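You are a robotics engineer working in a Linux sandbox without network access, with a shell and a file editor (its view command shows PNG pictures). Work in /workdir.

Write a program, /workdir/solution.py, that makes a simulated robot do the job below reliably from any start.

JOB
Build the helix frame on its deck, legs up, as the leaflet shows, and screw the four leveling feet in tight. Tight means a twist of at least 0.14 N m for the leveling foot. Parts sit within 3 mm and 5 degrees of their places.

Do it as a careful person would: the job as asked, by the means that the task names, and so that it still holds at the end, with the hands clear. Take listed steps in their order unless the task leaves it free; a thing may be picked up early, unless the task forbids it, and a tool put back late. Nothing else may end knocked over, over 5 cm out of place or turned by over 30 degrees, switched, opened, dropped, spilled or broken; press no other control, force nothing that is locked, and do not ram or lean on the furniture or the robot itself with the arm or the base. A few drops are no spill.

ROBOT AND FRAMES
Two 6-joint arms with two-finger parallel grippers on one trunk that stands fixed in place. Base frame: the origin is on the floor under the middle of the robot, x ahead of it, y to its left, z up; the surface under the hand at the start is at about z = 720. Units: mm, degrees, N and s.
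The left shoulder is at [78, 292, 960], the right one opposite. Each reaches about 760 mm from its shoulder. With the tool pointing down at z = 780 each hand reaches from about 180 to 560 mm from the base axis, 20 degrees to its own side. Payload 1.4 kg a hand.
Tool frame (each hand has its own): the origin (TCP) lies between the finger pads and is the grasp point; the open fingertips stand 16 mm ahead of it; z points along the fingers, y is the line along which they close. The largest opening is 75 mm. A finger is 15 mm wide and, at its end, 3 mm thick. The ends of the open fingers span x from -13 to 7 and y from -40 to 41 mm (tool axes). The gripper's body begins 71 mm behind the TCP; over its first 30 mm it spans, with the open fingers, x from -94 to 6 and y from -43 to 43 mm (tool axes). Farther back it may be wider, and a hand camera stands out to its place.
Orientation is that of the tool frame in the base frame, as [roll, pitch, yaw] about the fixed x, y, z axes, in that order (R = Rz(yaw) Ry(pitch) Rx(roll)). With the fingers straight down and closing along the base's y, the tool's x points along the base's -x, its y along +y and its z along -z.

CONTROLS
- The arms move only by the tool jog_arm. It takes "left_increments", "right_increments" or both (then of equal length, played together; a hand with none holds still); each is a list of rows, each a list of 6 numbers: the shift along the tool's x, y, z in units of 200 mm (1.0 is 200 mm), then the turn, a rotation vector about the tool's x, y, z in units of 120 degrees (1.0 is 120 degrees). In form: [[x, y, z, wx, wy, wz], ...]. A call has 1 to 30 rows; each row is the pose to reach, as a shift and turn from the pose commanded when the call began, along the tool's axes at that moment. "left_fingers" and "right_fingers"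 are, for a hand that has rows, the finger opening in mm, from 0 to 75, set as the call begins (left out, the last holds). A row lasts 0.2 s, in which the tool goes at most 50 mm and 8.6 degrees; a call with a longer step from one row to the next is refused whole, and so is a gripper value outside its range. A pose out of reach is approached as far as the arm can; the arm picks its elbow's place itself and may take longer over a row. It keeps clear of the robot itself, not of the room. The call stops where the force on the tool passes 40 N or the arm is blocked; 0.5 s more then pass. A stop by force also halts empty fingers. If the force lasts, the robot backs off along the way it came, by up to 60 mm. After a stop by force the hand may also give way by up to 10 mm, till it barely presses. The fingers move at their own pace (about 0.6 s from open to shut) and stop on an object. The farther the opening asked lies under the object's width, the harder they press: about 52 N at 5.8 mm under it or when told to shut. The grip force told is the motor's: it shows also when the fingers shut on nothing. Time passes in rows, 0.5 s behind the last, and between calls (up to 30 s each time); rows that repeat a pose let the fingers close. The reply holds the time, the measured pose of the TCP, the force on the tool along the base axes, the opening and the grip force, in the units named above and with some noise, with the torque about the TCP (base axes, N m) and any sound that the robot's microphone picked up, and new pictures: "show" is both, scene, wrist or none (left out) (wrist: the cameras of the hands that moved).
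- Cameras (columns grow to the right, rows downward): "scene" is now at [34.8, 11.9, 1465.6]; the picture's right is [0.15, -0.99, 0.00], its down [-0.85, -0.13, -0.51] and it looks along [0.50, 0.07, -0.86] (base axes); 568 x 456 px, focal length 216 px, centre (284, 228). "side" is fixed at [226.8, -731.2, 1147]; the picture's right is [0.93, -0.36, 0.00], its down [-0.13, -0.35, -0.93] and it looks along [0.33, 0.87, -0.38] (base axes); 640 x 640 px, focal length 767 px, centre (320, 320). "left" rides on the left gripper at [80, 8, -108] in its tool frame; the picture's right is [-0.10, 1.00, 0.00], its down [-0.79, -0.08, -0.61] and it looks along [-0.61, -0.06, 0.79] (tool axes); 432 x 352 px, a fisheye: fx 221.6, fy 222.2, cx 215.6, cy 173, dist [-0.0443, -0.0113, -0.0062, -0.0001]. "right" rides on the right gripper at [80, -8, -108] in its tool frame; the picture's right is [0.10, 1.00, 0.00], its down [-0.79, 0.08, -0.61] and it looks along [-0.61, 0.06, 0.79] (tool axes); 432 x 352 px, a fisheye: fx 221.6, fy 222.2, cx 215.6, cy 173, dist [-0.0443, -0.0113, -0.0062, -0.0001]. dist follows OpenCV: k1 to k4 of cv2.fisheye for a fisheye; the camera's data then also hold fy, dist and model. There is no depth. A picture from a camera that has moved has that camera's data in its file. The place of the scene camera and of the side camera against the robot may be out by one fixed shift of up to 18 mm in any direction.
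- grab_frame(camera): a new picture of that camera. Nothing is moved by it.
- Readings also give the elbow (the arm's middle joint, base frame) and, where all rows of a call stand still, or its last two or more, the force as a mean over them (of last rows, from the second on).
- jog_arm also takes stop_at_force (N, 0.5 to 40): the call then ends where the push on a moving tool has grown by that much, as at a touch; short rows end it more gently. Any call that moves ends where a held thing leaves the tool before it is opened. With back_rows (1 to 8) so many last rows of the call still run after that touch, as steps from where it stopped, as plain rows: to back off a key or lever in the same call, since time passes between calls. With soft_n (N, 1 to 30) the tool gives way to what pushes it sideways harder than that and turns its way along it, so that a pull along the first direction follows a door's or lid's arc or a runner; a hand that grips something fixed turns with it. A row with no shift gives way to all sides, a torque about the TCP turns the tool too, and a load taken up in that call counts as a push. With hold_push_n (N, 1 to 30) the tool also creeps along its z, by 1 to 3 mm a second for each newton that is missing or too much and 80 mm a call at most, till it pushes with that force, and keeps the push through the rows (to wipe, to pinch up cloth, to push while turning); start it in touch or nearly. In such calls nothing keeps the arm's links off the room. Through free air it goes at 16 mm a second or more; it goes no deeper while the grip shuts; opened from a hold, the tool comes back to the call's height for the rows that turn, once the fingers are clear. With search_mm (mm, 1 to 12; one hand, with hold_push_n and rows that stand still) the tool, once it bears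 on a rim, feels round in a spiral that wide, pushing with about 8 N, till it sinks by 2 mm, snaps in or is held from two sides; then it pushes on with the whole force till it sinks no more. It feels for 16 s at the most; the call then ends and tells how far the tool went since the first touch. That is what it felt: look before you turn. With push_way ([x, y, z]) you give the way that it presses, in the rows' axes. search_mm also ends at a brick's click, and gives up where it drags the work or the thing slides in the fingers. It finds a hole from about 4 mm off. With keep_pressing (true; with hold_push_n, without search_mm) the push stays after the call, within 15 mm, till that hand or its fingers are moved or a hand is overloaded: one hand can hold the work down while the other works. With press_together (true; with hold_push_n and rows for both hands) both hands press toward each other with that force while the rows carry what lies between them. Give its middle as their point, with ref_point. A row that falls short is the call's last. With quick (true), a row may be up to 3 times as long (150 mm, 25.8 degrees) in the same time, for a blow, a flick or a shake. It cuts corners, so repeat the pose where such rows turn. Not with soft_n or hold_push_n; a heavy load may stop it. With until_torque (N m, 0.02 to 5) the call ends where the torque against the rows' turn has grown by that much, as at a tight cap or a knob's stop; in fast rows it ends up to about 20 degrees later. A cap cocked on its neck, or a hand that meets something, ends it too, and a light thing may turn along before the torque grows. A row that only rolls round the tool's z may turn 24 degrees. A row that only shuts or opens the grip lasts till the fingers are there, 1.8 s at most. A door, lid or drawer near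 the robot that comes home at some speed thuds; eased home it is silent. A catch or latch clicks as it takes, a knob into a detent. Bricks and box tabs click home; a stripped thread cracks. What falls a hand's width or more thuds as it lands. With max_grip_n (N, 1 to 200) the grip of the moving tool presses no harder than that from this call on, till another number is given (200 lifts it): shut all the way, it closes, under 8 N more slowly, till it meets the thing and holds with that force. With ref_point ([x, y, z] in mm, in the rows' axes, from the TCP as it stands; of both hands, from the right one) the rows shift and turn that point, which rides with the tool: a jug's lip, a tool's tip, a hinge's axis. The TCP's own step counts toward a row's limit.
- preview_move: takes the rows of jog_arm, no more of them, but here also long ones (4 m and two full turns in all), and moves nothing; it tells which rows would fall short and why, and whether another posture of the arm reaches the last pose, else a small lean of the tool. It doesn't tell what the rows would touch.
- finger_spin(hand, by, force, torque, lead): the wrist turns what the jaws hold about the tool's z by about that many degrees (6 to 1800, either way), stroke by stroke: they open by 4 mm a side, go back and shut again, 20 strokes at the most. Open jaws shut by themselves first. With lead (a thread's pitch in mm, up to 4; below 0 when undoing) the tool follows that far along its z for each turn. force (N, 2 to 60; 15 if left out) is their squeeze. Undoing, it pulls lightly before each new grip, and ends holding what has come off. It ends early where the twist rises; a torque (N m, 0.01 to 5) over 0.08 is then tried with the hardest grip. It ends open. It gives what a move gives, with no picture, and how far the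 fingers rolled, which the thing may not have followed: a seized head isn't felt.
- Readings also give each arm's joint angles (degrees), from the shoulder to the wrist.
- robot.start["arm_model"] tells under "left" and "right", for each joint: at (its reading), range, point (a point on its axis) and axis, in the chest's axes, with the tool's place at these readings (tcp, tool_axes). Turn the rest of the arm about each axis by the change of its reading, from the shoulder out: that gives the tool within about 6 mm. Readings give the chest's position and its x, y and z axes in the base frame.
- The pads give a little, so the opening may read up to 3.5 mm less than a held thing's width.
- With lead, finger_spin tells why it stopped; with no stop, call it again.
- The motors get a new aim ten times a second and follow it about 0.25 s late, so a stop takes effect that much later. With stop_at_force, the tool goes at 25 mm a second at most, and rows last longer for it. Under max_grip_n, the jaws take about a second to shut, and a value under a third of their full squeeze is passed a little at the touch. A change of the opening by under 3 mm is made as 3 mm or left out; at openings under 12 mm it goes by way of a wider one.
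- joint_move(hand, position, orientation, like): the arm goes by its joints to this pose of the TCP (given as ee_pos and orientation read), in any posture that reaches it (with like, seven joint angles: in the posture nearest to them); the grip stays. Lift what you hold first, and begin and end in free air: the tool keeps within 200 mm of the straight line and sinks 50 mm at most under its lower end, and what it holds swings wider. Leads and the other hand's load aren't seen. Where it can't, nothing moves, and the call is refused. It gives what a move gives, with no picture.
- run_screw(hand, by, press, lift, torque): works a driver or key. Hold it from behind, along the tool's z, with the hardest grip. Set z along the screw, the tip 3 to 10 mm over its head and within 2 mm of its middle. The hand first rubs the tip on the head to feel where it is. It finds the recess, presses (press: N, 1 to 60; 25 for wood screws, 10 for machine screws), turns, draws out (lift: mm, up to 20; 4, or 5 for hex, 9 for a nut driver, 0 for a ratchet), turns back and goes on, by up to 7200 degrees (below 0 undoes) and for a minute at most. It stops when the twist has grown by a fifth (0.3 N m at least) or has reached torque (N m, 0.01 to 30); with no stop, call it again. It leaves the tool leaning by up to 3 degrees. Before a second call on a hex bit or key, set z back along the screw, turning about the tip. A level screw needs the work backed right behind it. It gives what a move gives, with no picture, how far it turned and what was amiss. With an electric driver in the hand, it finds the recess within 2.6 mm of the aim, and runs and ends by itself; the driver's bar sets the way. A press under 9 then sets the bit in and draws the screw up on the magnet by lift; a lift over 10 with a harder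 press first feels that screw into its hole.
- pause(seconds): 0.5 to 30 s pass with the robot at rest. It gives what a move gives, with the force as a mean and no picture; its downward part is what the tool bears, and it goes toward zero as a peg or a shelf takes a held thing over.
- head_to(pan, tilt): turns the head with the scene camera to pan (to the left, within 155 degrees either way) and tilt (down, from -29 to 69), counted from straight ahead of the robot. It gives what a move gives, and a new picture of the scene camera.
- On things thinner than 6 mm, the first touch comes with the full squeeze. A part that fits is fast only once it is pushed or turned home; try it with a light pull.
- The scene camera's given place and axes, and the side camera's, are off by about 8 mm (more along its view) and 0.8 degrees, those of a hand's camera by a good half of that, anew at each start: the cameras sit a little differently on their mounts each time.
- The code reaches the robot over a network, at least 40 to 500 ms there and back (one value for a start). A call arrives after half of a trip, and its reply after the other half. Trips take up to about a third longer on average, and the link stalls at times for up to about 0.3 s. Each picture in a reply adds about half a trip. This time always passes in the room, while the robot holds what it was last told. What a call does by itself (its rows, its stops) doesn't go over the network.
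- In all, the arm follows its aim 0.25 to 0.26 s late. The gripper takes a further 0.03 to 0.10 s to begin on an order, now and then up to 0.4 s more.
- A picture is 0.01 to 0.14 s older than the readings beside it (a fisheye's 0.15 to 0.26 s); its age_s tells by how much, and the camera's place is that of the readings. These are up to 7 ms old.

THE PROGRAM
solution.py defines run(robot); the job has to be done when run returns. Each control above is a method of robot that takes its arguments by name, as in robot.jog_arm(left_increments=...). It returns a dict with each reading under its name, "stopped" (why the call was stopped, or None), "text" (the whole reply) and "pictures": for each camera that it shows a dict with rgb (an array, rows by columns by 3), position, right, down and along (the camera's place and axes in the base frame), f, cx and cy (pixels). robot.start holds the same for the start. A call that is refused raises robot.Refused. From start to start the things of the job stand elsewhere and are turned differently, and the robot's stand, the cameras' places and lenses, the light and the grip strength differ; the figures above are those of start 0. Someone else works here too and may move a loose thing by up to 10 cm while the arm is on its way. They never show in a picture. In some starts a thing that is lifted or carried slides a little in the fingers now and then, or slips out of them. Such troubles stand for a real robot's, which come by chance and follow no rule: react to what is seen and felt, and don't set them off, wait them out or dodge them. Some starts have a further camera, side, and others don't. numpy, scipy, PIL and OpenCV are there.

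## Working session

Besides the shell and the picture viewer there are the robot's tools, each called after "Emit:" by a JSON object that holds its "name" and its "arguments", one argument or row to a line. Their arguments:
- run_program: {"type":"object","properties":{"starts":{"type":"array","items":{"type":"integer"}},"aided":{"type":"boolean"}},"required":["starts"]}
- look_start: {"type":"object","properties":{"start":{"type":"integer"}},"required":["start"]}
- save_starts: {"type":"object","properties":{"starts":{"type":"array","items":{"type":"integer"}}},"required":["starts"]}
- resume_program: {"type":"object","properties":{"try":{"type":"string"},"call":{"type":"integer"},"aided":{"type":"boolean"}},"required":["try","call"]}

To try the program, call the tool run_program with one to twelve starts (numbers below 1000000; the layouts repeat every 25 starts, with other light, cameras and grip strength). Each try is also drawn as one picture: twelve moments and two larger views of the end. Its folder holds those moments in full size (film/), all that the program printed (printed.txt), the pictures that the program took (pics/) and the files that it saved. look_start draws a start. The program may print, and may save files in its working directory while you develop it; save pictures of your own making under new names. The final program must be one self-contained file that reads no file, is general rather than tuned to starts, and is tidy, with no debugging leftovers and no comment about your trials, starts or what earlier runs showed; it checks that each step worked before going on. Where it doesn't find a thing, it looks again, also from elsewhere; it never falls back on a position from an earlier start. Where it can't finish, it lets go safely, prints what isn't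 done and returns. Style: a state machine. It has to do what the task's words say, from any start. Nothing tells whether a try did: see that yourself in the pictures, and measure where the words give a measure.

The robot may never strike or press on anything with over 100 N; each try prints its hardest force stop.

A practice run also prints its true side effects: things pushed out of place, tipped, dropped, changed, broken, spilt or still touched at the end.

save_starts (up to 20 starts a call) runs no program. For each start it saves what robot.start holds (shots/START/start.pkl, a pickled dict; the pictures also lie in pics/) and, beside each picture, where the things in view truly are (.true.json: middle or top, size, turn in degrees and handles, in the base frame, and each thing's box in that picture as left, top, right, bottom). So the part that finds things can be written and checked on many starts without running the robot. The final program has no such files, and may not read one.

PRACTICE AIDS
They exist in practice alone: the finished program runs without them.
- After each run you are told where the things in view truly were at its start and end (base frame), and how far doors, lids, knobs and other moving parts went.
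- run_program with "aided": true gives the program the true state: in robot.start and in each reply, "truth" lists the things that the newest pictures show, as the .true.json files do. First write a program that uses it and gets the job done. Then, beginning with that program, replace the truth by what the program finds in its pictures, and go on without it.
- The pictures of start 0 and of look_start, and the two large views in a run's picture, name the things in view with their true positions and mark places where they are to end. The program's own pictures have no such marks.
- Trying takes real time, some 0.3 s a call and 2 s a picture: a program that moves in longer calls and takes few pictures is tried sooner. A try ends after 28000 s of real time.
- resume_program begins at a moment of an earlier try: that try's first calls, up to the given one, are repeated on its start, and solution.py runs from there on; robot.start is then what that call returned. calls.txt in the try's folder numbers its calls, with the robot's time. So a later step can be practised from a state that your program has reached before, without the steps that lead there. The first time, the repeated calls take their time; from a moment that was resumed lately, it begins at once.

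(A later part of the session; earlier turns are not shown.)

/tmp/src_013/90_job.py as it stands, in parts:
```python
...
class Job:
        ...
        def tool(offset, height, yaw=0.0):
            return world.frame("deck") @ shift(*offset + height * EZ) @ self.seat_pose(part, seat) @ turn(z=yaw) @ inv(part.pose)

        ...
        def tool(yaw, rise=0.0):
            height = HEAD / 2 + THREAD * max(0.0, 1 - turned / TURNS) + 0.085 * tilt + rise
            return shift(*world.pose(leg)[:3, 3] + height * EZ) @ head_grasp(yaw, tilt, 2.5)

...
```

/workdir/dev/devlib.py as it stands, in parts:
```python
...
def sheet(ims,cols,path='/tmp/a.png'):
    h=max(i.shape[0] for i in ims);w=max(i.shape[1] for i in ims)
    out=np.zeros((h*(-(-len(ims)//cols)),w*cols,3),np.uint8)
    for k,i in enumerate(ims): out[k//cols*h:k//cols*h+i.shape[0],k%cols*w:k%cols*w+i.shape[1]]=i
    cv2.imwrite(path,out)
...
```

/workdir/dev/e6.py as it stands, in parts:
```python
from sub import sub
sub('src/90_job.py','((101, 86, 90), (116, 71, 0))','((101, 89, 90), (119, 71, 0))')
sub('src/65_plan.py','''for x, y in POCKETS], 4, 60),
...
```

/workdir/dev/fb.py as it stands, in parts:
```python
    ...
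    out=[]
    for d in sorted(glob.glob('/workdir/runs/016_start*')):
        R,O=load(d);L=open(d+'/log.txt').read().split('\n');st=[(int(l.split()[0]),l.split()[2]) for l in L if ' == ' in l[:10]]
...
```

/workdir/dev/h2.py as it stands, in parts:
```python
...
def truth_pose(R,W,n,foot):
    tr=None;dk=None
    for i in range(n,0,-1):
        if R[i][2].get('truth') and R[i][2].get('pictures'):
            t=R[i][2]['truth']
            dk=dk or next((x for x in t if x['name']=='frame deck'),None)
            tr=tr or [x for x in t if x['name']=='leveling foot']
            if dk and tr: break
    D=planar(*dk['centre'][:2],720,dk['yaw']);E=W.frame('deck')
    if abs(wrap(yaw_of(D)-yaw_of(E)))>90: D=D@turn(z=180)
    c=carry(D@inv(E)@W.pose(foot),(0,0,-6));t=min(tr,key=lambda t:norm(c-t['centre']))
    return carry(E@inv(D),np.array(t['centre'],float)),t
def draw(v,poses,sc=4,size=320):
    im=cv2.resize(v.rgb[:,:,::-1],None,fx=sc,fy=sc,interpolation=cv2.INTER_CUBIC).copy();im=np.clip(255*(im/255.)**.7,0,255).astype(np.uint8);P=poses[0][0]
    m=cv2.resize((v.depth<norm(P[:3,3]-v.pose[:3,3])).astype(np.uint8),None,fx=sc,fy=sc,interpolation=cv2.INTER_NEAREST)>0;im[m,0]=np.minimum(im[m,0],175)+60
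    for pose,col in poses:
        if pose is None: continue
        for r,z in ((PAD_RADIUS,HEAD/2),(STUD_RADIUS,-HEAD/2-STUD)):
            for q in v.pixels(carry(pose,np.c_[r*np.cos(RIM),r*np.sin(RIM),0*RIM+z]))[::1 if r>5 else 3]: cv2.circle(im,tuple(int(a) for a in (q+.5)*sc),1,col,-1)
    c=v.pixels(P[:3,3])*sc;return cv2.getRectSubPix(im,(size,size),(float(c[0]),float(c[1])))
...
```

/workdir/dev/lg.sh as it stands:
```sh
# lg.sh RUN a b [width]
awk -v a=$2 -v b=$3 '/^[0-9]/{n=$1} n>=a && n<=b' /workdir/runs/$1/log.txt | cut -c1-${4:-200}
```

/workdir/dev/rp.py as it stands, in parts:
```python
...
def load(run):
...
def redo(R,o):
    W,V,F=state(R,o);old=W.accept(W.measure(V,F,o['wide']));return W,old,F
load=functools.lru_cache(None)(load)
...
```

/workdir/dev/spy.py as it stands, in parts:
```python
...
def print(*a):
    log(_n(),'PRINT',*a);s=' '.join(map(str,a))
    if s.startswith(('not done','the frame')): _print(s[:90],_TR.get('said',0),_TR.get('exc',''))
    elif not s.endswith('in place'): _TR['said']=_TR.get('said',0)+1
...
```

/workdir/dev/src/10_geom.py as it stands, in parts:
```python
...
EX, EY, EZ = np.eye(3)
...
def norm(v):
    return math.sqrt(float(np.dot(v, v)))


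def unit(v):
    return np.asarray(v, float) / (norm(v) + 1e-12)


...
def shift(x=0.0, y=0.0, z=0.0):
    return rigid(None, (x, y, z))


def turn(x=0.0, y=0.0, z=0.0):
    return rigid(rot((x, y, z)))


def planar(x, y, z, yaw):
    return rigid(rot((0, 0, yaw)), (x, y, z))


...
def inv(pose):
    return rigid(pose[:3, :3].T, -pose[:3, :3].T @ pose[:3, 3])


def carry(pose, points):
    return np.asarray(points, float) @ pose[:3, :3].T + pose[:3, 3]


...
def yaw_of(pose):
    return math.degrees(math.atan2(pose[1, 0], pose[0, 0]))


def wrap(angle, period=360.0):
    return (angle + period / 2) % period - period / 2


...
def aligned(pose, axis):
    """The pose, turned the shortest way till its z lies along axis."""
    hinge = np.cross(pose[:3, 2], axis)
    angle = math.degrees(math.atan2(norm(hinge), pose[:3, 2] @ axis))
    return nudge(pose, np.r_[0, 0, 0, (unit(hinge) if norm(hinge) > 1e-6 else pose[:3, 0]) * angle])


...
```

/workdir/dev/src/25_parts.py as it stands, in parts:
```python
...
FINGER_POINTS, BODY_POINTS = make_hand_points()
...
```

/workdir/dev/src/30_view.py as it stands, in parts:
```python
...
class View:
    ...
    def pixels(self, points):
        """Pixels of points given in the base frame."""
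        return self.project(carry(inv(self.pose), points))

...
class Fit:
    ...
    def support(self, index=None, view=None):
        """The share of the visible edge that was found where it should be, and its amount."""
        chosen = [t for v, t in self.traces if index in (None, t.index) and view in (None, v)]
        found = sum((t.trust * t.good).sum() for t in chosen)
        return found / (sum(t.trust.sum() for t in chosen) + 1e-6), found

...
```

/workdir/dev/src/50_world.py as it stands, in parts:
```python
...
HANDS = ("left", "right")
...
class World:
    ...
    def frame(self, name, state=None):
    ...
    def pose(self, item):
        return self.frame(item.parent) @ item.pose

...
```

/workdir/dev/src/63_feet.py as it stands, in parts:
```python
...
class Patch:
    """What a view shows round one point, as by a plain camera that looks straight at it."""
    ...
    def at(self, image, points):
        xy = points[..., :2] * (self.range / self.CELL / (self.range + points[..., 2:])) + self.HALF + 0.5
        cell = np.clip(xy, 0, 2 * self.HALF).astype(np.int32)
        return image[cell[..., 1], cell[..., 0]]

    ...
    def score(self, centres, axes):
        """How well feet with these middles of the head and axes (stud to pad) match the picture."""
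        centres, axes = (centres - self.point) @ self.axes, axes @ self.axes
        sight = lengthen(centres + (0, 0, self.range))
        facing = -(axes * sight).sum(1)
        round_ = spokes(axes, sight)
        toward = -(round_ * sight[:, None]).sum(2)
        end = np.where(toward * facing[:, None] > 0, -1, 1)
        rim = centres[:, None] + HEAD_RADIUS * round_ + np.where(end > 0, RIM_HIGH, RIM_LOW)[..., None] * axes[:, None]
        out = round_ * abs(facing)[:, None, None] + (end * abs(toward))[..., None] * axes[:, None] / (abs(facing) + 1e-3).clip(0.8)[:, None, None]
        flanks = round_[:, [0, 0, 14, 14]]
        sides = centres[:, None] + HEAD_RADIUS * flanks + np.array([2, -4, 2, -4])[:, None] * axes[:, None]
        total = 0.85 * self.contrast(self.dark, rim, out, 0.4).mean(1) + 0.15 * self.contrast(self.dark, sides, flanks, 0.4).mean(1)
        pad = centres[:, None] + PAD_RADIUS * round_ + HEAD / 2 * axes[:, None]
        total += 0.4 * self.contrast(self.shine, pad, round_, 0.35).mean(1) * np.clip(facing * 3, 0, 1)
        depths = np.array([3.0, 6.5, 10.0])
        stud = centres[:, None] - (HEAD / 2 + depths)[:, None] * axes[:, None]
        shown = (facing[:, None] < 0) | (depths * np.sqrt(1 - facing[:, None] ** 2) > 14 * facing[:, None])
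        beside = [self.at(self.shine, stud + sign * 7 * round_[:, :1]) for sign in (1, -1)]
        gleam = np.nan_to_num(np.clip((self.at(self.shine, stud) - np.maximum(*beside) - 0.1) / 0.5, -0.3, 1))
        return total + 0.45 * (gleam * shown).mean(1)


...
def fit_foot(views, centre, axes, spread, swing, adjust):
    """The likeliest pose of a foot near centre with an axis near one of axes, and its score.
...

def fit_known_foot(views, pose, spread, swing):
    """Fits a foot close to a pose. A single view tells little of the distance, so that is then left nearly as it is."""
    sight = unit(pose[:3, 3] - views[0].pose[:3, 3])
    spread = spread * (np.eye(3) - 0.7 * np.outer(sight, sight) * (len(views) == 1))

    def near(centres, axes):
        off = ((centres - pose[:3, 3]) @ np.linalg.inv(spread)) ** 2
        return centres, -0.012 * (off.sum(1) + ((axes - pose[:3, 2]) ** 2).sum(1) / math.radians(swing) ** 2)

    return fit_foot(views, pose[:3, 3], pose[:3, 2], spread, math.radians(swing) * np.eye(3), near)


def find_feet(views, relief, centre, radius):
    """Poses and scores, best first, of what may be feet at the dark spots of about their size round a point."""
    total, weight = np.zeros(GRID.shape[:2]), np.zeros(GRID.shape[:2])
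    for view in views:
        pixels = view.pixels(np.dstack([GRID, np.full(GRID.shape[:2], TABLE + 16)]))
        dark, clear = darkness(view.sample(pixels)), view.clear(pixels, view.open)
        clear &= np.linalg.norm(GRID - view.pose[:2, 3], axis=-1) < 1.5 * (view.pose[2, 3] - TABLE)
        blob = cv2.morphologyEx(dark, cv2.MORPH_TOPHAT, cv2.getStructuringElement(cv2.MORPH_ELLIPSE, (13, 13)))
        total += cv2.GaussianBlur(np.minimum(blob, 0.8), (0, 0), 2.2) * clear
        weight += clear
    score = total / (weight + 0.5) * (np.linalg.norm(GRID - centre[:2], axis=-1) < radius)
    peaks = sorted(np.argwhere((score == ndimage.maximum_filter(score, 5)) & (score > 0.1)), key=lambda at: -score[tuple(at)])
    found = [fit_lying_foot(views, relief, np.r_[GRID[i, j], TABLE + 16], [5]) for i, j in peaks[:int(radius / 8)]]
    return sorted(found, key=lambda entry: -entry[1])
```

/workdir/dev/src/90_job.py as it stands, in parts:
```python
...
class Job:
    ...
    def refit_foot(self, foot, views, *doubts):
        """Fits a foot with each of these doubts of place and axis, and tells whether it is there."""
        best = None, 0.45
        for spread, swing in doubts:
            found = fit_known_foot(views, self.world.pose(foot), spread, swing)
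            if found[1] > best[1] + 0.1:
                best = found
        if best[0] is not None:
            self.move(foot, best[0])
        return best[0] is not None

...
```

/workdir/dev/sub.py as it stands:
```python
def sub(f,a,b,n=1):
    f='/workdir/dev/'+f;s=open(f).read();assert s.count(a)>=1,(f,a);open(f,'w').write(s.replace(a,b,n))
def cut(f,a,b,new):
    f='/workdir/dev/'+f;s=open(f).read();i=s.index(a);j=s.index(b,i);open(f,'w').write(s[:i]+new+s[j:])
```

```bash
cd /workdir/dev; cat > e1.py <<'E'
from sub import *
cut('src/63_feet.py','def fit_known_foot','def find_feet','''def fit_known_foot(views, pose, spread, swing, pinched=np.zeros(3)):
    """Fits a foot close to a pose. It hardly shifts or leans along pinched; nor, in a single view, toward the camera."""
    sight = unit(pose[:3, 3] - views[0].pose[:3, 3])
    free = np.eye(3) - 0.85 * np.outer(pinched, pinched)
    spread, swing = spread * free @ (np.eye(3) - 0.7 * np.outer(sight, sight) * (len(views) == 1)), math.radians(swing) * free

    def near(centres, axes):
        offs = np.hstack([(centres - pose[:3, 3]) @ np.linalg.inv(spread).T, (axes - pose[:3, 2]) @ np.linalg.inv(swing)])
        return centres, -0.012 * (offs ** 2).sum(1)

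    return fit_foot(views, pose[:3, 3], pose[:3, 2], spread, swing, near)


''')
sub('src/63_feet.py','''        beside = [self.at(self.shine, stud + sign * 7 * round_[:, :1]) for sign in (1, -1)]
        gleam = np.nan_to_num(np.clip((self.at(self.shine, stud) - np.maximum(*beside) - 0.1) / 0.5, -0.3, 1))
''','''        over = [self.at(self.shine, stud) - self.at(self.shine, stud + sign * 7 * round_[:, :1]) for sign in (1, -1)]
        gleam = np.nan_to_num(np.clip((np.maximum(np.minimum(*over), -0.6 * np.maximum(*over)) - 0.1) / 0.5, -0.3, 1))
''')
sub('src/90_job.py','''        best = None, 0.45
        for spread, swing in doubts:
            found = fit_known_foot(views, self.world.pose(foot), spread, swing)
''','''        best, pinched = (None, 0.45), self.world.frame(foot.parent)[:3, 1] * (foot.parent == views[0].camera)
        for spread, swing in doubts:
            found = fit_known_foot(views, self.world.pose(foot), spread, swing, pinched)
''')
E
python3 e1.py
cat > h3.py <<'E'
"""held feet: first look after a clasp, prior reset to the pinch"""
from h2 import *
ims=[];rows=[]
for run in sys.argv[1:]:
  R,O=load(run);seen=set()
  for k,o in enumerate(O):
    h=o['views'][0][0]
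    held=[i for i,it in enumerate(o['items']) if it[0]=='foot' and it[1]==h]
    if not held or not o['free'] or (k+1<len(O) and O[k+1]['n']==o['n']): continue
    W,old,F=redo(R,o);V=old.views;foot=W.held(h)
    if not 26<W.openings[h]<32: continue
    a=foot.pose[:3,2]*(1,0,1);foot.pose=aligned(shift(*foot.pose[:3,3]*(1,0,1)),unit(a));P=W.pose(foot);T=W.tool(h)
    out=[fit_known_foot(V,P,sp,sw,T[:3,1]) for sp,sw in ((1,2.5),(4,12))];c,t=truth_pose(R,W,o['n'],foot)
    if out[0][0] is None: continue
    e=lambda p:T[:3,:3].T@(carry(p,(0,0,-6))-c)
    tl=lambda p:np.degrees(np.arccos(p[2,2]))
    print(run[-2:],o['n'],len(V),'tilt',t['tilt'],'prior',e(P).round(1),'%.0f'%tl(P),*['| %.2f %s %.0f'%(s,e(p).round(1),tl(p)) for p,s in out])
    for v in V[:1]: ims.append(draw(v,[(P,(0,0,255)),(out[0][0],(0,255,255)),(out[1][0],(0,255,0))],3,230));cv2.putText(ims[-1],str(o['n'])+v.camera[0],(5,20),0,.7,(0,255,255),2)
sheet(ims[:42],7)
E
python3 h3.py 018_start4 018_start8 018_start17 018_start22
```

```text
t4 220 2 tilt 6 prior [-2.  -0.7 -2.4] 1 | 0.89 [-1.8 -0.6 -1.6] 2 | 0.99 [-3.6 -0.   2. ] 4
t4 224 2 tilt 10 prior [-0.3  0.3 -2.4] 7 | 1.14 [-0.6  0.3 -2.6] 7 | 1.23 [-2.8 -0.1 -1.2] 15
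t4 228 2 tilt 3 prior [ 0.1 -0.2 -0.7] 5 | 1.13 [-1.8 -0.1 -0.6] 5 | 1.23 [-3.7 -0.7  1.6] 11
t4 232 2 tilt 8 prior [ 1.4 -0.4 -2.1] 11 | 0.76 [ 1.1 -0.5 -2.2] 11 | 1.00 [-2.2 -0.6 -2.2] 20
t4 234 2 tilt 8 prior [ 2.7 -0.1 -4. ] 10 | 0.61 [ 2.1 -0.2 -3.5] 10 | 0.76 [-1.1 -0.5 -3.3] 21
t4 240 2 tilt 11 prior [ 1.5 -0.4 -3.6] 14 | 0.85 [ 2.8 -0.3 -3.2] 14 | 0.97 [-2.7 -1.2  0.5] 14
t8 214 2 tilt 4 prior [ 2.6 -1.4 -4.5] 0 | 1.15 [ 2.8 -1.4 -1.4] 1 | 1.25 [-0.2 -0.7  0.6] 4
t8 216 2 tilt 2 prior [ 1.1 -1.2  0.6] 2 | 1.16 [ 0.9 -1.1  1.4] 3 | 1.17 [ 0.1 -0.9  2.1] 4
t8 221 2 tilt 1 prior [-0.1 -1.2  1.1] 1 | 0.94 [-0.3 -1.2  2. ] 3 | 0.93 [-0.5 -0.8  2.1] 5
t8 228 2 tilt 1 prior [ 1.2 -1.   0.9] 1 | 1.00 [ 1.6 -1.   1.1] 3 | 1.02 [ 1.3 -0.6  1.5] 4
t8 235 2 tilt 1 prior [ 0.5 -1.1  1.3] 1 | 1.08 [-0.3 -1.1  2. ] 1 | 1.10 [-0.8 -0.8  2.1] 2
t8 238 2 tilt 1 prior [ 0.3 -1.4  1.5] 1 | 0.78 [ 0.1 -1.3  1.7] 3 | 0.83 [-0.6 -1.3  2.5] 5
t8 243 2 tilt 1 prior [-0.8 -1.2  0.6] 1 | 1.16 [-0.3 -1.2  1.5] 0 | 1.18 [-0.3 -0.9  1.3] 3
t8 245 2 tilt 2 prior [ 0.6 -1.3  1.4] 1 | 1.11 [ 1.1 -1.2  1.9] 2 | 1.13 [ 0.2 -0.8  2.7] 2
t8 249 2 tilt 1 prior [-0.  -1.2  2.3] 1 | 0.67 [-0.3 -1.3  2.5] 4 | 0.85 [ 0.3 -1.3  2.7] 12
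t8 260 1 tilt 1 prior [-1.5 -0.7  1.1] 1 | 1.01 [-1.5 -0.6  1.1] 1 | 1.17 [-4.2 -1.1 -0. ] 19
t8 261 1 tilt 9 prior [-3.8 -1.2  0.1] 7 | 1.17 [-4.  -1.2 -0. ] 9 | 1.17 [-3.8 -1.1 -0.2] 10
t8 262 1 tilt 10 prior [-3.3 -0.6  1. ] 7 | 1.17 [-3.5 -0.5  1. ] 9 | 1.18 [-3.6 -0.4  0.2] 13
t8 266 1 tilt 11 prior [-4.  -1.1  0.6] 8 | 1.17 [-4.2 -1.   0.5] 10 | 1.18 [-3.9 -1.   0. ] 11
t8 269 1 tilt 10 prior [-3.4 -1.1  1.5] 7 | 1.17 [-3.4 -1.1  1.4] 9 | 1.18 [-3.3 -1.   0.9] 11
t8 283 2 tilt 10 prior [-1.1 -1.   2.9] 1 | 0.71 [ 0.2 -1.   2.6] 1 | 0.78 [-0.2 -1.4  3.5] 12
t8 287 2 tilt 9 prior [-2.6 -0.7  5.2] 12 | 0.62 [-2.2 -0.7  6.1] 13 | 0.68 [-0.4 -0.5  3.5] 13
t8 290 2 tilt 10 prior [-2.2 -0.6  6.2] 13 | 0.57 [-1.8 -0.5  6.7] 14 | 0.69 [ 1.1 -0.7  2.7] 14
t8 296 2 tilt 12 prior [-2.4 -0.6  6.8] 15 | 0.62 [-2.2 -0.6  7.6] 17 | 0.67 [ 0.9 -0.8  3.2] 15
t8 319 2 tilt 3 prior [-0.4  1.   1. ] 1 | 0.90 [1.6 1.  0.1] 8 | 0.92 [1.5 0.8 0.1] 9
t8 321 2 tilt 2 prior [-0.   1.9  1.8] 2 | 0.57 [0.5 1.9 1.3] 3 | 0.59 [1.  1.4 0.6] 3
t8 325 2 tilt 1 prior [-0.6  2.1  1.3] 3 | 0.81 [-0.   2.1  1.5] 5 | 0.81 [0.2 2.3 1.1] 5
t8 338 2 tilt 8 prior [0.5 0.6 2.3] 1 | 0.80 [0.9 0.5 3. ] 1 | 1.03 [-1.4  0.7  6.9] 9
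t8 342 2 tilt 1 prior [-0.8  0.6  5.7] 4 | 0.77 [-0.9  0.7  5. ] 4 | 0.78 [-1.4  1.   5.4] 4
t8 344 2 tilt 2 prior [-1.6  0.9  4.9] 4 | 0.81 [-1.9  1.2  6.4] 4 | 0.79 [-1.9  1.3  6.2] 4
t8 348 2 tilt 2 prior [-0.8  0.6  5.1] 3 | 0.76 [0.1 0.7 3.9] 3 | 0.84 [-3.9  0.7  9.1] 5
```

View /tmp/a.png

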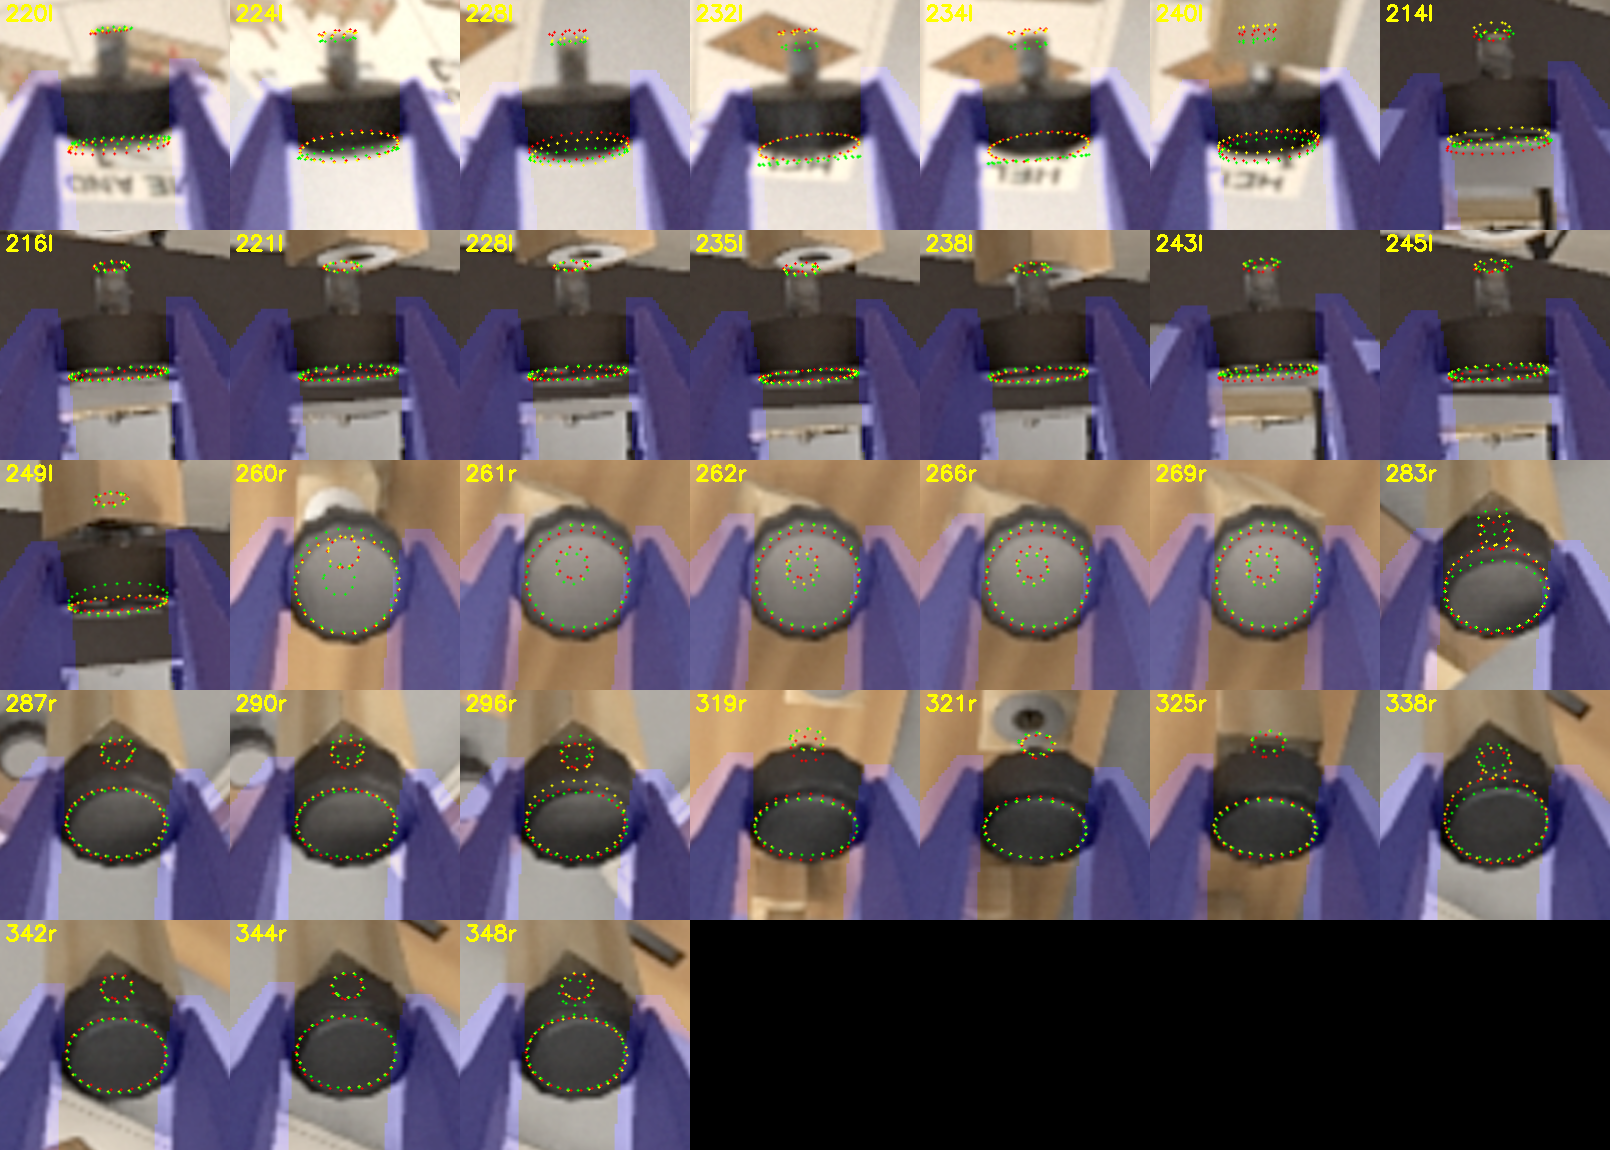

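```bash
cd /workdir/dev; cat > h4.py <<'E'
from h2 import *
ims=[]
for run in sys.argv[1:]:
  R,O=load(run)
  for k,o in enumerate(O):
    h=o['views'][0][0]
    held=[i for i,it in enumerate(o['items']) if it[0]=='foot' and it[1]==h]
    if not held or len(o['views'])<2 or (k+1<len(O) and O[k+1]['n']==o['n']) or o['n'] in (221,228,235,243,245,290,342) and run[-1]=='8': continue
    W,old,F=redo(R,o);v=old.views[1];foot=W.held(h);P=W.pose(foot);sc=4
    im=cv2.resize(v.rgb[:,:,::-1],None,fx=sc,fy=sc,interpolation=cv2.INTER_CUBIC).copy();im=np.clip(255*(im/255.)**.7,0,255).astype(np.uint8)
    for s in (1,-1):
        px=v.pixels(carry(W.tool(h),(FINGER_POINTS+(0,W.openings[h]/2,0))*(1,s,1)))
        cv2.polylines(im,[cv2.convexHull(np.rint((px+.5)*sc).astype(np.int32))],True,(0,255,0) if s>0 else (255,255,0))
    c=v.pixels(P[:3,3])*sc;ims.append(cv2.getRectSubPix(im,(260,260),(float(c[0]),float(c[1]))));cv2.putText(ims[-1],'%d r%.0f'%(o['n'],norm(P[:3,3]-v.pose[:3,3])),(5,20),0,.7,(0,255,255),2)
sheet(ims[:24],6)
E
python3 h4.py 018_start4 018_start8; sed -n 60,118p src/25_parts.py
```

```text
                  box(span(0, 260), span(-50, 50), (RACK_FLOOR, 22)),
                  box(span(0, 260), span(50, 24), (RACK_FLOOR, 22))],
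                 step=4.0, tint=lambda p: np.where(p[:, 2:] < 10, ORANGE, LIGHT), keep=top_edges)
JOIST_BERTHS = [("long joist" if i < 3 else "cross joist", shift(0, 42 * i - 105, 55)) for i in range(6)]
LEG_BERTHS = [shift(x, -50, RACK_FLOOR + LEG_HEIGHT) for x in (-105, -35, 35, 105)]

# ---------------------------------------------------------------- the gripper

FINGER_Z = [-52, -45, -30, -15, -10, -5, 5, 14]
FINGER_THICKNESS = [23.85, 21.3, 15.0, 8.65, 7.0, 6.2, 4.4, 2.75]
FINGER_FRONT = 6.5


def make_finger(side):
    """What the hand's camera sees of a finger's outline, with the pad at y = 0."""
    z = np.arange(13.5, -52, -1.5)
    outer = np.c_[z * 0 + FINGER_FRONT, side * np.interp(z, FINGER_Z, FINGER_THICKNESS), z]
    back = np.linspace((-12.7, 0, 6), (-27.8, 0, -16), 22)
    tip = np.linspace((FINGER_FRONT, side * 0.6, 14.6), (FINGER_FRONT, side * 1.4, 14.6), 3)
    lines = [(outer, EX, side * EY), (back, -side * EY, (-0.82, 0, 0.57)), (tip, EX, EZ)]
    along = np.vstack([np.gradient(line, axis=0) for line, _, _ in lines])
    face, flank = (np.vstack([np.tile(entry[i], (len(entry[0]), 1)) for entry in lines]) for i in (1, 2))
    along /= np.linalg.norm(along, axis=1)[:, None]
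    return Outline(np.vstack([outer, back, tip]), along, face, flank, (-0.7, -0.55, -0.4), black=True)


FINGERS = {side: make_finger(side) for side in (1, -1)}


def make_hand_points():
    """Points on the surface of one finger (pad at y = 0, outer side toward +y) and of the body."""
    z = np.array([16, 12, 7, 2, -4, -10, -17, -24, -31, -38, -44, -50, -60, -70])
    back = np.interp(z, [-70, -60, -48, -42, -30, -16, 6, 16], [-55, -102, -102, -80, -55, -33, -15, -8])
    thick = np.interp(z, FINGER_Z, FINGER_THICKNESS)
    finger = [(x, y, h) for h, b, t in zip(z, back, thick)
              for x in np.linspace(7, b, 2 + int((7 - b) / 10)) for y in np.linspace(0, t, 2 + int(t / 10))]
    body = [(x, y, h) for x in np.linspace(-94, 6, 6) for y in np.linspace(-46, 46, 6) for h in (-71, -100)]
    camera = [(x, y, h) for x in (72, 90, 108) for y in (-24, 0, 24) for h in (-98, -132)]
    stalk = [(x, 0, -116) for x in (10, 30, 50)]
    wrist = [(-44 + 32 * math.cos(a), 32 * math.sin(a), h) for a in np.arange(8) * math.pi / 4
             for h in (-125, -155, -190)]
    return np.array(finger, float), np.array(body + camera + stalk + wrist, float)


FINGER_POINTS, BODY_POINTS = make_hand_points()
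HAND_CORNERS = np.array([(x, side * y, z) for side in (1, -1) for x, y, z in (
    (7, 28, 16), (-10, 28, 16), (7, 48, -50), (-102, 48, -48), (-94, 46, -100), (108, 24, -98), (108, 24, -132))], float)
CAMERA = np.array([80.0, 0, -108])
HAND_BALLS = np.array([(-44, 0, -190, 38), (-44, 0, -140, 38), (90, 0, -115, 32), (35, 0, -116, 18),  # middle and radius
                       *((x, y, -80, 36) for x in (-68, -18) for y in (-22, 22))], float)
FINGER_BALLS = np.array([(-5, 2, -2, 20), (-20, 8, -38, 28), (-70, 8, -52, 26)], float)
LIMB_BALLS = np.array([*((1 - t, t, 0) for t in np.linspace(0, 1, 6)), (0, 0, 1)])  # shares of elbow, hinge and wrist
LIMB_RADIUS = 45.0


def hand_points(opening):
    finger = FINGER_POINTS + (0, opening / 2, 0)
    return np.vstack([finger, finger * (1, -1, 1), BODY_POINTS])
```

View /tmp/a.png

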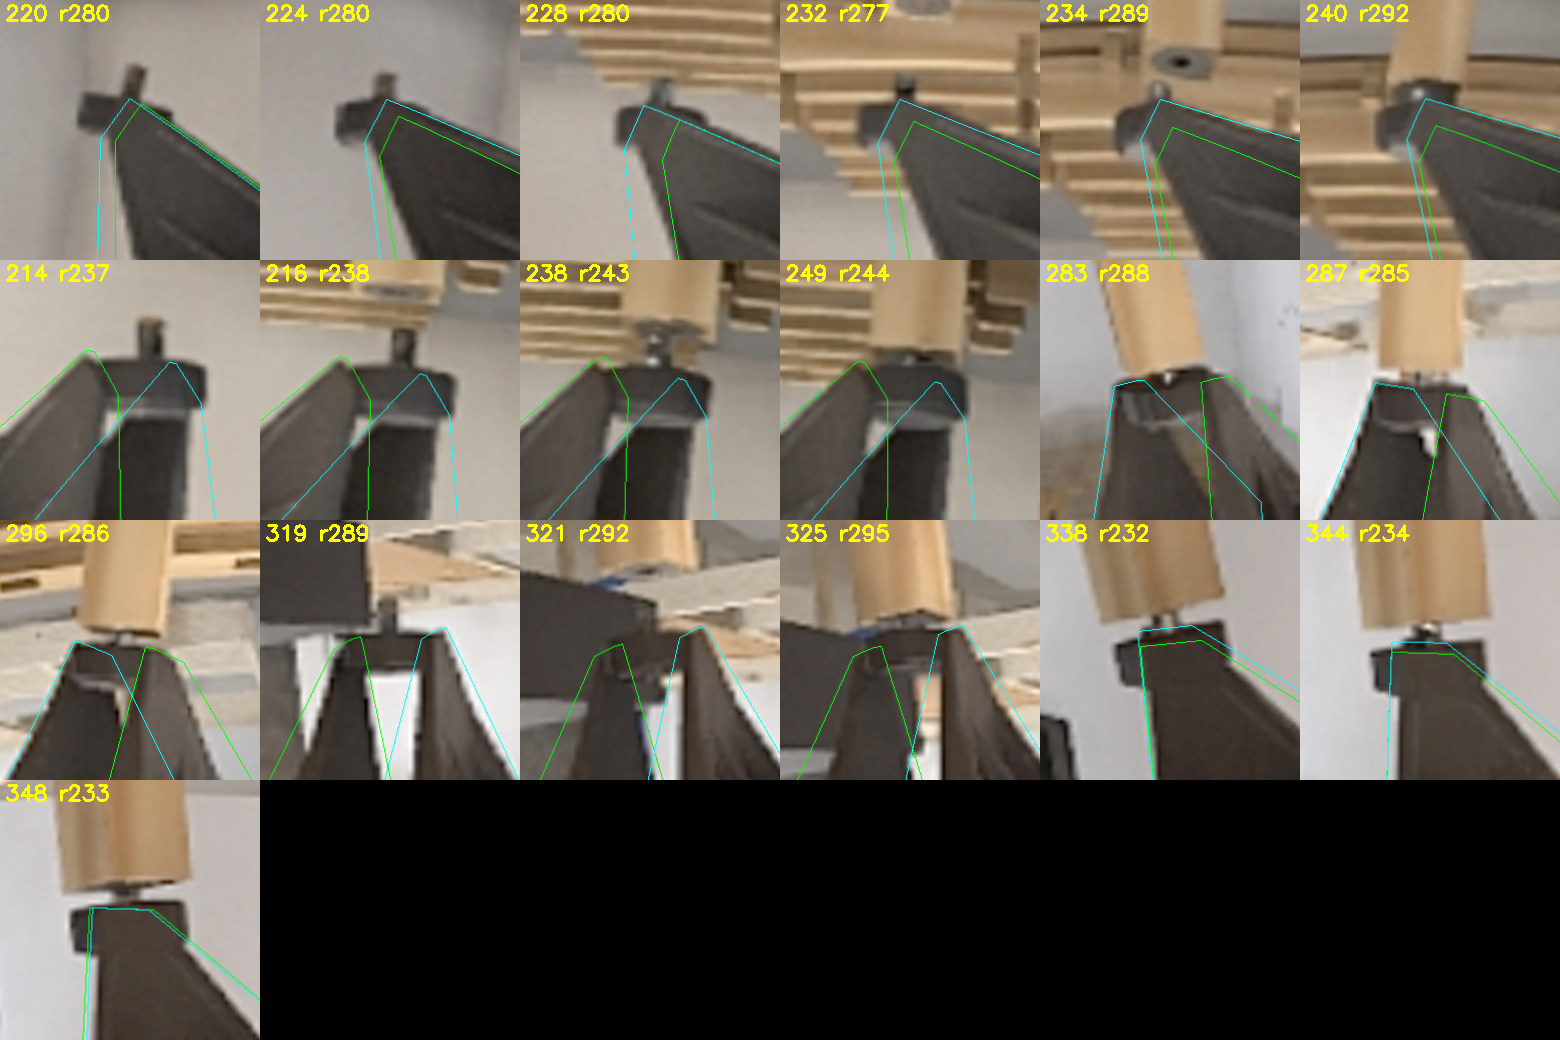

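```bash
cd /workdir/dev; sh lg.sh 018_start8 253 304 170 | grep -v "== choose\|fit_known"; sh lg.sh 018_start8 329 340 170 | grep -v "== choose\|fit_known"
```

```text
253 look l +  ok 0.84/438 inn [0.4 0.7 0.1 -0.1 -0.1 0.0]
253   moved foot [0.8 0.2 -2.1 -0.7 0.2 -0.0] T est-true [-2.1 -1.0 -2.4] z835 tilt 0/1
253   misfit [-0.0 -0.7 -2.1] F 
253 PRINT foot 4 is in place
253 == take t=788 cpu=81 tries=0.25 foot right seat 0 stop 0 passed False score 13.2 grasp 10 w30.0 [-0.3 0.0 -1.0 1.4 0.0 11.0] axis [0.0 0.0 1.0]
255 look r   ok 0.92/641 inn [0.4 -0.0 -0.9 -0.3 -0.2 0.0]
255   moved foot [0.2 0.0 0.0 0.3 -0.2 -0.0] T est-true [1.8 -0.5 -0.9] z743 tilt 0/0
256 look r   ok 0.91/534 inn [-0.1 -0.5 -0.2 0.1 0.1 0.0]
258   clasp True 28.1 err [-0.5 0.4 -0.3 0.0 -0.1 -0.0]
259 == carry_on t=813 cpu=82 tries=0.5 foot right seat 0 stop 0 passed False score 21.0
259 == bring t=813 cpu=82 tries=0.5 
260 look r   ok 0.89/556 inn [-0.1 1.7 -0.2 -0.3 0.2 -0.3] | leg 0.87/34 d[-0.3 -0.1 0.0 0.0 0.0 -0.0] T est-true [0.6 1.4 -0.0] z779 tilt 0/0
260   moved foot [-0.1 1.1 -0.9 8.0 -7.7 -0.0] T est-true [1.4 3.1 -2.2] z880 tilt 1/12
260 PRINT the foot has slid in the fingers
260 == carry_on t=818 cpu=82 tries=1.75 foot right seat 0 stop 0 passed False score 21.0
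260 == bring t=818 cpu=82 tries=1.75 
261 look r   ok 0.93/573 inn [0.1 1.1 -0.3 -0.2 0.2 -0.4] | leg 0.72/4 d[-0.0 -0.1 -0.0 -0.0 0.0 0.0] T est-true [0.6 1.4 -0.0] z779 tilt 0/0
261   moved foot [0.1 0.1 -0.1 -0.2 0.0 -0.0] T est-true [0.9 3.8 -1.8] z880 tilt 9/1
261 == seat t=820 cpu=82 tries=1.75 
262 look r   ok 0.93/574 inn [0.4 0.5 -0.1 -0.1 0.1 0.1] | leg 0.55/2 d[-0.0 -0.1 0.0 -0.0 0.0 0.0] T est-true [0.6 1.5 -0.0] z779 tilt 0/0
262   moved foot [0.1 0.0 -0.0 0.1 -0.1 -0.0] T est-true [0.4 2.9 -2.3] z854 tilt 10/1
262   misfit [2.5 -0.0 16.9] F [2.7 0.4 -0.6]
263   misfit [-1.0 -1.1 4.9] F [-3.6 -1.9 0.7]
265   misfit [-0.0 0.2 4.4] F [-2.6 -0.7 0.1]
266 look r   ok 0.93/575 inn [0.6 0.6 -0.1 -0.1 0.1 0.0] | leg 0.67/2 d[-0.0 -0.0 -0.0 0.0 -0.0 0.0] T est-true [0.6 1.5 -0.0] z779 tilt 0/0
266   moved foot [0.1 0.0 -0.0 0.1 -0.0 -0.0] T est-true [0.8 3.8 -2.3] z846 tilt 11/0
267   misfit [3.1 -0.6 0.3] F [-0.2 0.5 -0.4]
269 look r   ok 0.92/566 inn [1.0 0.2 -0.1 -0.1 0.1 0.1] | leg 0.00/0 d[0.0 0.0 0.0 0.0 0.0 0.0] T est-true [0.6 8.5 -0.0] z779 tilt 3/0
269   moved foot [-0.1 -0.1 -0.0 0.2 -0.2 0.0] T est-true [1.0 2.8 -2.9] z836 tilt 10/1
269   misfit [-0.6 -0.7 -1.7] F [-2.9 -1.9 0.1]
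269 == let_go t=842 cpu=83 tries=1.75 
272 look r   ok 0.93/656 inn [0.7 0.5 -0.2 -0.1 0.1 -0.0]
272   moved foot [-0.3 -8.7 -1.0 0.7 -0.8 -0.0] T est-true [0.4 1.8 -1.3] z835 tilt 0/1
272   misfit [-8.5 -0.1 -1.0] F 
272 == study t=848 cpu=83 tries=2.0 
273 look r  W ok 0.90/670 inn [0.4 0.4 0.2 0.0 0.3 0.1]
274 look r  W ok 0.81/428 inn [-0.1 -0.6 0.6 -0.1 0.2 0.0]
275 look r  W ok 0.90/594 inn [0.5 -0.3 0.2 0.1 0.3 -0.3]
275   moved foot [1.4 -0.9 -1.0 -5.5 -9.2 -0.2] T est-true [2.7 0.3 -2.1] z835 tilt 0/11
275   examine foot True [437.9 -241.7 839.7]
275   misfit [-11.1 -4.5 -1.7] F 
275 == take t=857 cpu=85 tries=2.25 foot right seat 0 stop 0 passed False score 16.3 grasp 922 w30.0 [-0.0 -0.0 -1.0 1.3 0.8 11.0] axis [-0.2 0.1 1.0]
276 look r   ok 0.89/680 inn [0.9 0.0 0.5 0.0 0.2 0.0]
276   moved foot [0.1 0.2 -0.1 -0.4 0.6 -0.1] T est-true [2.8 0.5 -2.3] z835 tilt 0/11
277 look r   ok 0.89/627 inn [0.1 -0.1 0.1 0.0 0.2 -0.1]
279   clasp True 28.1 err [0.6 -0.3 1.6 0.0 -0.1 0.0]
280 == carry_on t=873 cpu=85 tries=2.5 foot right seat 0 stop 0 passed False score 21.0
280 == bring t=873 cpu=85 tries=2.5 
282 look l  W ok 0.83/219 inn [0.0 -0.2 0.1 -0.0 -0.0 -0.0]
283 look r +  ok 0.77/594 inn [0.1 -0.4 0.4 -0.1 0.0 0.2] | leg 0.12/14 d[0.0 0.0 0.0 0.0 0.0 0.0] T est-true [4.5 -7.0 -47.0] z826 tilt 10/0
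283   moved foot [0.8 -2.8 -3.6 1.6 16.1 -0.1] T est-true [-1.1 -4.1 -6.2] z881 tilt 10/15
283 PRINT the foot has slid in the fingers
283 == carry_on t=879 cpu=86 tries=3.75 foot right seat 0 stop 0 passed False score 21.0
283 == bring t=879 cpu=86 tries=3.75 
286 look l  W ok 0.69/284 inn [-0.3 -0.4 0.8 -0.1 0.1 -0.1]
287 look r +  ok 0.76/510 inn [-0.2 -0.1 0.7 -0.0 0.2 -0.1] | leg 0.11/21 d[0.0 0.0 0.0 0.0 0.0 0.0] T est-true [-5.5 -7.0 -45.0] z824 tilt 9/0
287   moved foot [0.3 -0.1 -0.3 0.8 0.5 -0.0] T est-true [0.5 -3.8 -5.3] z879 tilt 9/2
287 == seat t=890 cpu=87 tries=3.75 
290 look r +  ok 0.81/531 inn [0.2 -0.1 0.7 0.0 0.2 -0.1] | leg 0.09/18 d[0.0 0.0 0.0 0.0 0.0 0.0] T est-true [-9.5 -8.0 -32.0] z811 tilt 10/0
290   moved foot [0.1 0.1 -0.2 0.2 0.5 0.0] T est-true [0.8 -3.4 -6.1] z867 tilt 10/0
290   misfit [-0.2 -1.3 26.1] F [-1.3 -0.9 5.8]
292 look r   ok 0.81/520 inn [-0.1 -0.4 -0.0 -0.1 0.0 -0.1]
292   misfit [0.5 -7.0 16.4] F [0.2 0.2 -0.4]
293   misfit [0.2 -7.8 2.3] F [-1.6 -0.5 -1.4]
296 look r +  ok 0.87/468 inn [0.5 0.1 -0.2 0.0 0.1 0.2] | leg 0.17/19 d[0.0 0.0 0.0 0.0 0.0 0.0] T est-true [-18.5 -8.0 -4.0] z783 tilt 12/0
296   moved foot [0.1 0.1 0.0 -0.1 -0.3 -0.0] T est-true [1.3 -3.6 -6.4] z838 tilt 12/3
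296   misfit [-0.4 -9.5 -3.1] F [-1.6 -0.2 0.0]
296 == let_go t=912 cpu=87 tries=3.75 
300 look r +  ok 0.90/611 inn [0.2 -0.4 0.1 0.0 0.2 -0.1]
300   moved foot [2.9 -2.9 -4.1 -1.6 -6.6 -0.0] T est-true [-5.1 -15.2 -4.3] z835 tilt 11/7
300   misfit [-3.4 -5.0 -3.9] F 
300 == study t=918 cpu=88 tries=4.0 
302 look r  W ok 0.90/609 inn [-0.6 0.0 1.0 -0.1 0.3 -0.2]
303 look r  W ok 0.82/429 inn [-0.8 -0.1 0.7 -0.0 0.2 0.0]
304 look r  W ok 0.90/584 inn [0.9 0.1 -0.0 0.1 0.2 -0.1]
304   examine foot False [440.8 -235.6 836.7]
304 PRINT the foot is not where it was
304 == search t=932 cpu=89 tries=5.25 
329 look r +  ok 0.82/650 inn [0.5 -0.4 0.1 -0.1 0.1 0.2]
329   moved foot [-0.4 0.1 -1.5 -0.7 -0.2 -0.0] T est-true [-1.2 1.5 -1.8] z835 tilt 0/1
329   misfit [-0.1 0.3 -1.5] F 
329 PRINT foot 2 is in place
329 == take t=1003 cpu=100 tries=0.25 foot right seat 0 stop 0 passed False score 16.3 grasp 1312 w30.0 [0.0 -0.0 -1.0 -0.8 1.3 11.0] axis [-0.3 -0.1 1.0]
331 look r   ok 0.82/544 inn [1.0 0.4 0.0 -0.1 0.0 0.2]
331   moved foot [-0.2 -0.1 -0.4 -0.3 -0.0 -0.1] T est-true [-0.2 1.1 -2.0] z835 tilt 11/18
332 look r   ok 0.81/536 inn [-0.5 -0.2 -0.1 -0.1 0.2 -0.2]
334   clasp True 28.5 err [-0.4 1.0 0.8 0.0 0.0 0.1]
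335 == carry_on t=1025 cpu=100 tries=0.5 foot right seat 0 stop 0 passed False score 21.0
335 == bring t=1025 cpu=100 tries=0.5 
337 look l  W ok 0.71/288 inn [-0.3 -0.7 -1.5 -0.3 0.2 -0.0]
338 look r +  ok 0.83/563 inn [1.6 0.7 -0.0 -0.1 -0.0 0.1] | leg 0.13/19 d[0.0 0.0 0.0 0.0 0.0 0.0] T est-true [2.5 2.0 -46.0] z825 tilt 8/0
338   moved foot [1.8 1.5 -3.8 -8.7 6.3 -0.0] T est-true [0.5 0.9 -6.0] z881 tilt 8/9
338 PRINT the foot has slid in the fingers
338 == carry_on t=1032 cpu=101 tries=1.75 foot right seat 0 stop 0 passed False score 21.0
338 == bring t=1032 cpu=101 tries=1.75 
```

```bash
cd /workdir/dev; cat > hb.py <<'E'
"""benchmark of upright feet near the own camera: held, about to be taken, or seated"""
from h2 import *
out=[]
for d in sorted(glob.glob('/workdir/runs/016_start*'))+['/workdir/runs/018_start%d'%i for i in (4,8,22)]:
    R,O=load(d);last=-9;cnt=collections.Counter()
    for o in O:
        h,c=o['views'][0]
        if h not in HANDS or o['n']<last+2 or not R[c][2].get('truth'): continue
        T=[t for t in R[c][2]['truth'] if t['name']=='leveling foot' and t['tilt']<=2];dk=[t for t in R[c][2]['truth'] if t['name']=='frame deck']
        tcp=np.array(R[c][2][h+'_ee_pos'])
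        T=[t for t in T if norm(tcp-t['centre'])<90]
        if not T or not dk: continue
        t=min(T,key=lambda t:norm(tcp-t['centre']));held=any(k=='foot' and p==h for k,p,*_ in o['items']);key=(held,tuple(np.round(np.array(t['centre'][:2])/30)))
        if cnt[key]>=2: continue
        try: W,fit,F=redo(R,o)
        except Exception as e: print(d,o['n'],repr(e)[:60]);continue
        if not fit.sound or fit.support(view=0)[1]<300: continue
        D=planar(*dk[0]['centre'][:2],720,dk[0]['yaw']);E=W.frame('deck')
        if abs(wrap(yaw_of(D)-yaw_of(E)))>90: D=D@turn(z=180)
        p=carry(E@inv(D),np.array(t['centre'],float))+6*EZ;v=fit.views[0];pt=Patch(v,p)
        if pt.seen<0.6: continue
        cnt[key]+=1;last=o['n'];out.append(dict(run=d[-2:],n=c,patch=pt,eye=v.pose[:3,3],p=p,tool=W.tool(h),held=held,z=t['centre'][2]))
    load.cache_clear()
pickle.dump(out,open('hb.pkl','wb'));print(len(out),collections.Counter(o['run'] for o in out))
E
time python3 hb.py
```

```text
Traceback (most recent call last):
  File "/workdir/dev/hb.py", line 10, in <module>
    tcp=np.array(R[c][2][h+'_ee_pos'])
                 ~~~~~~~^^^^^^^^^^^^^
KeyError: 'left_ee_pos'

real	0m1.066s
user	0m1.137s
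sys	0m0.092s
```

```bash
cd /workdir/dev; sed -i "s/tcp=np.array(R\[c\]\[2\]\[h+'_ee_pos'\])/tcp=np.array(next(R[i][2] for i in range(c,-1,-1) if h+'_ee_pos' in R[i][2])[h+'_ee_pos'])/" hb.py; time python3 hb.py
```

```text
75 Counter({'75': 17, '53': 15, '54': 15, 't8': 13, '70': 7, '60': 2, '22': 2, '51': 1, '57': 1, '67': 1, '72': 1})
real	0m23.391s
user	0m26.624s
sys	0m0.474s
```

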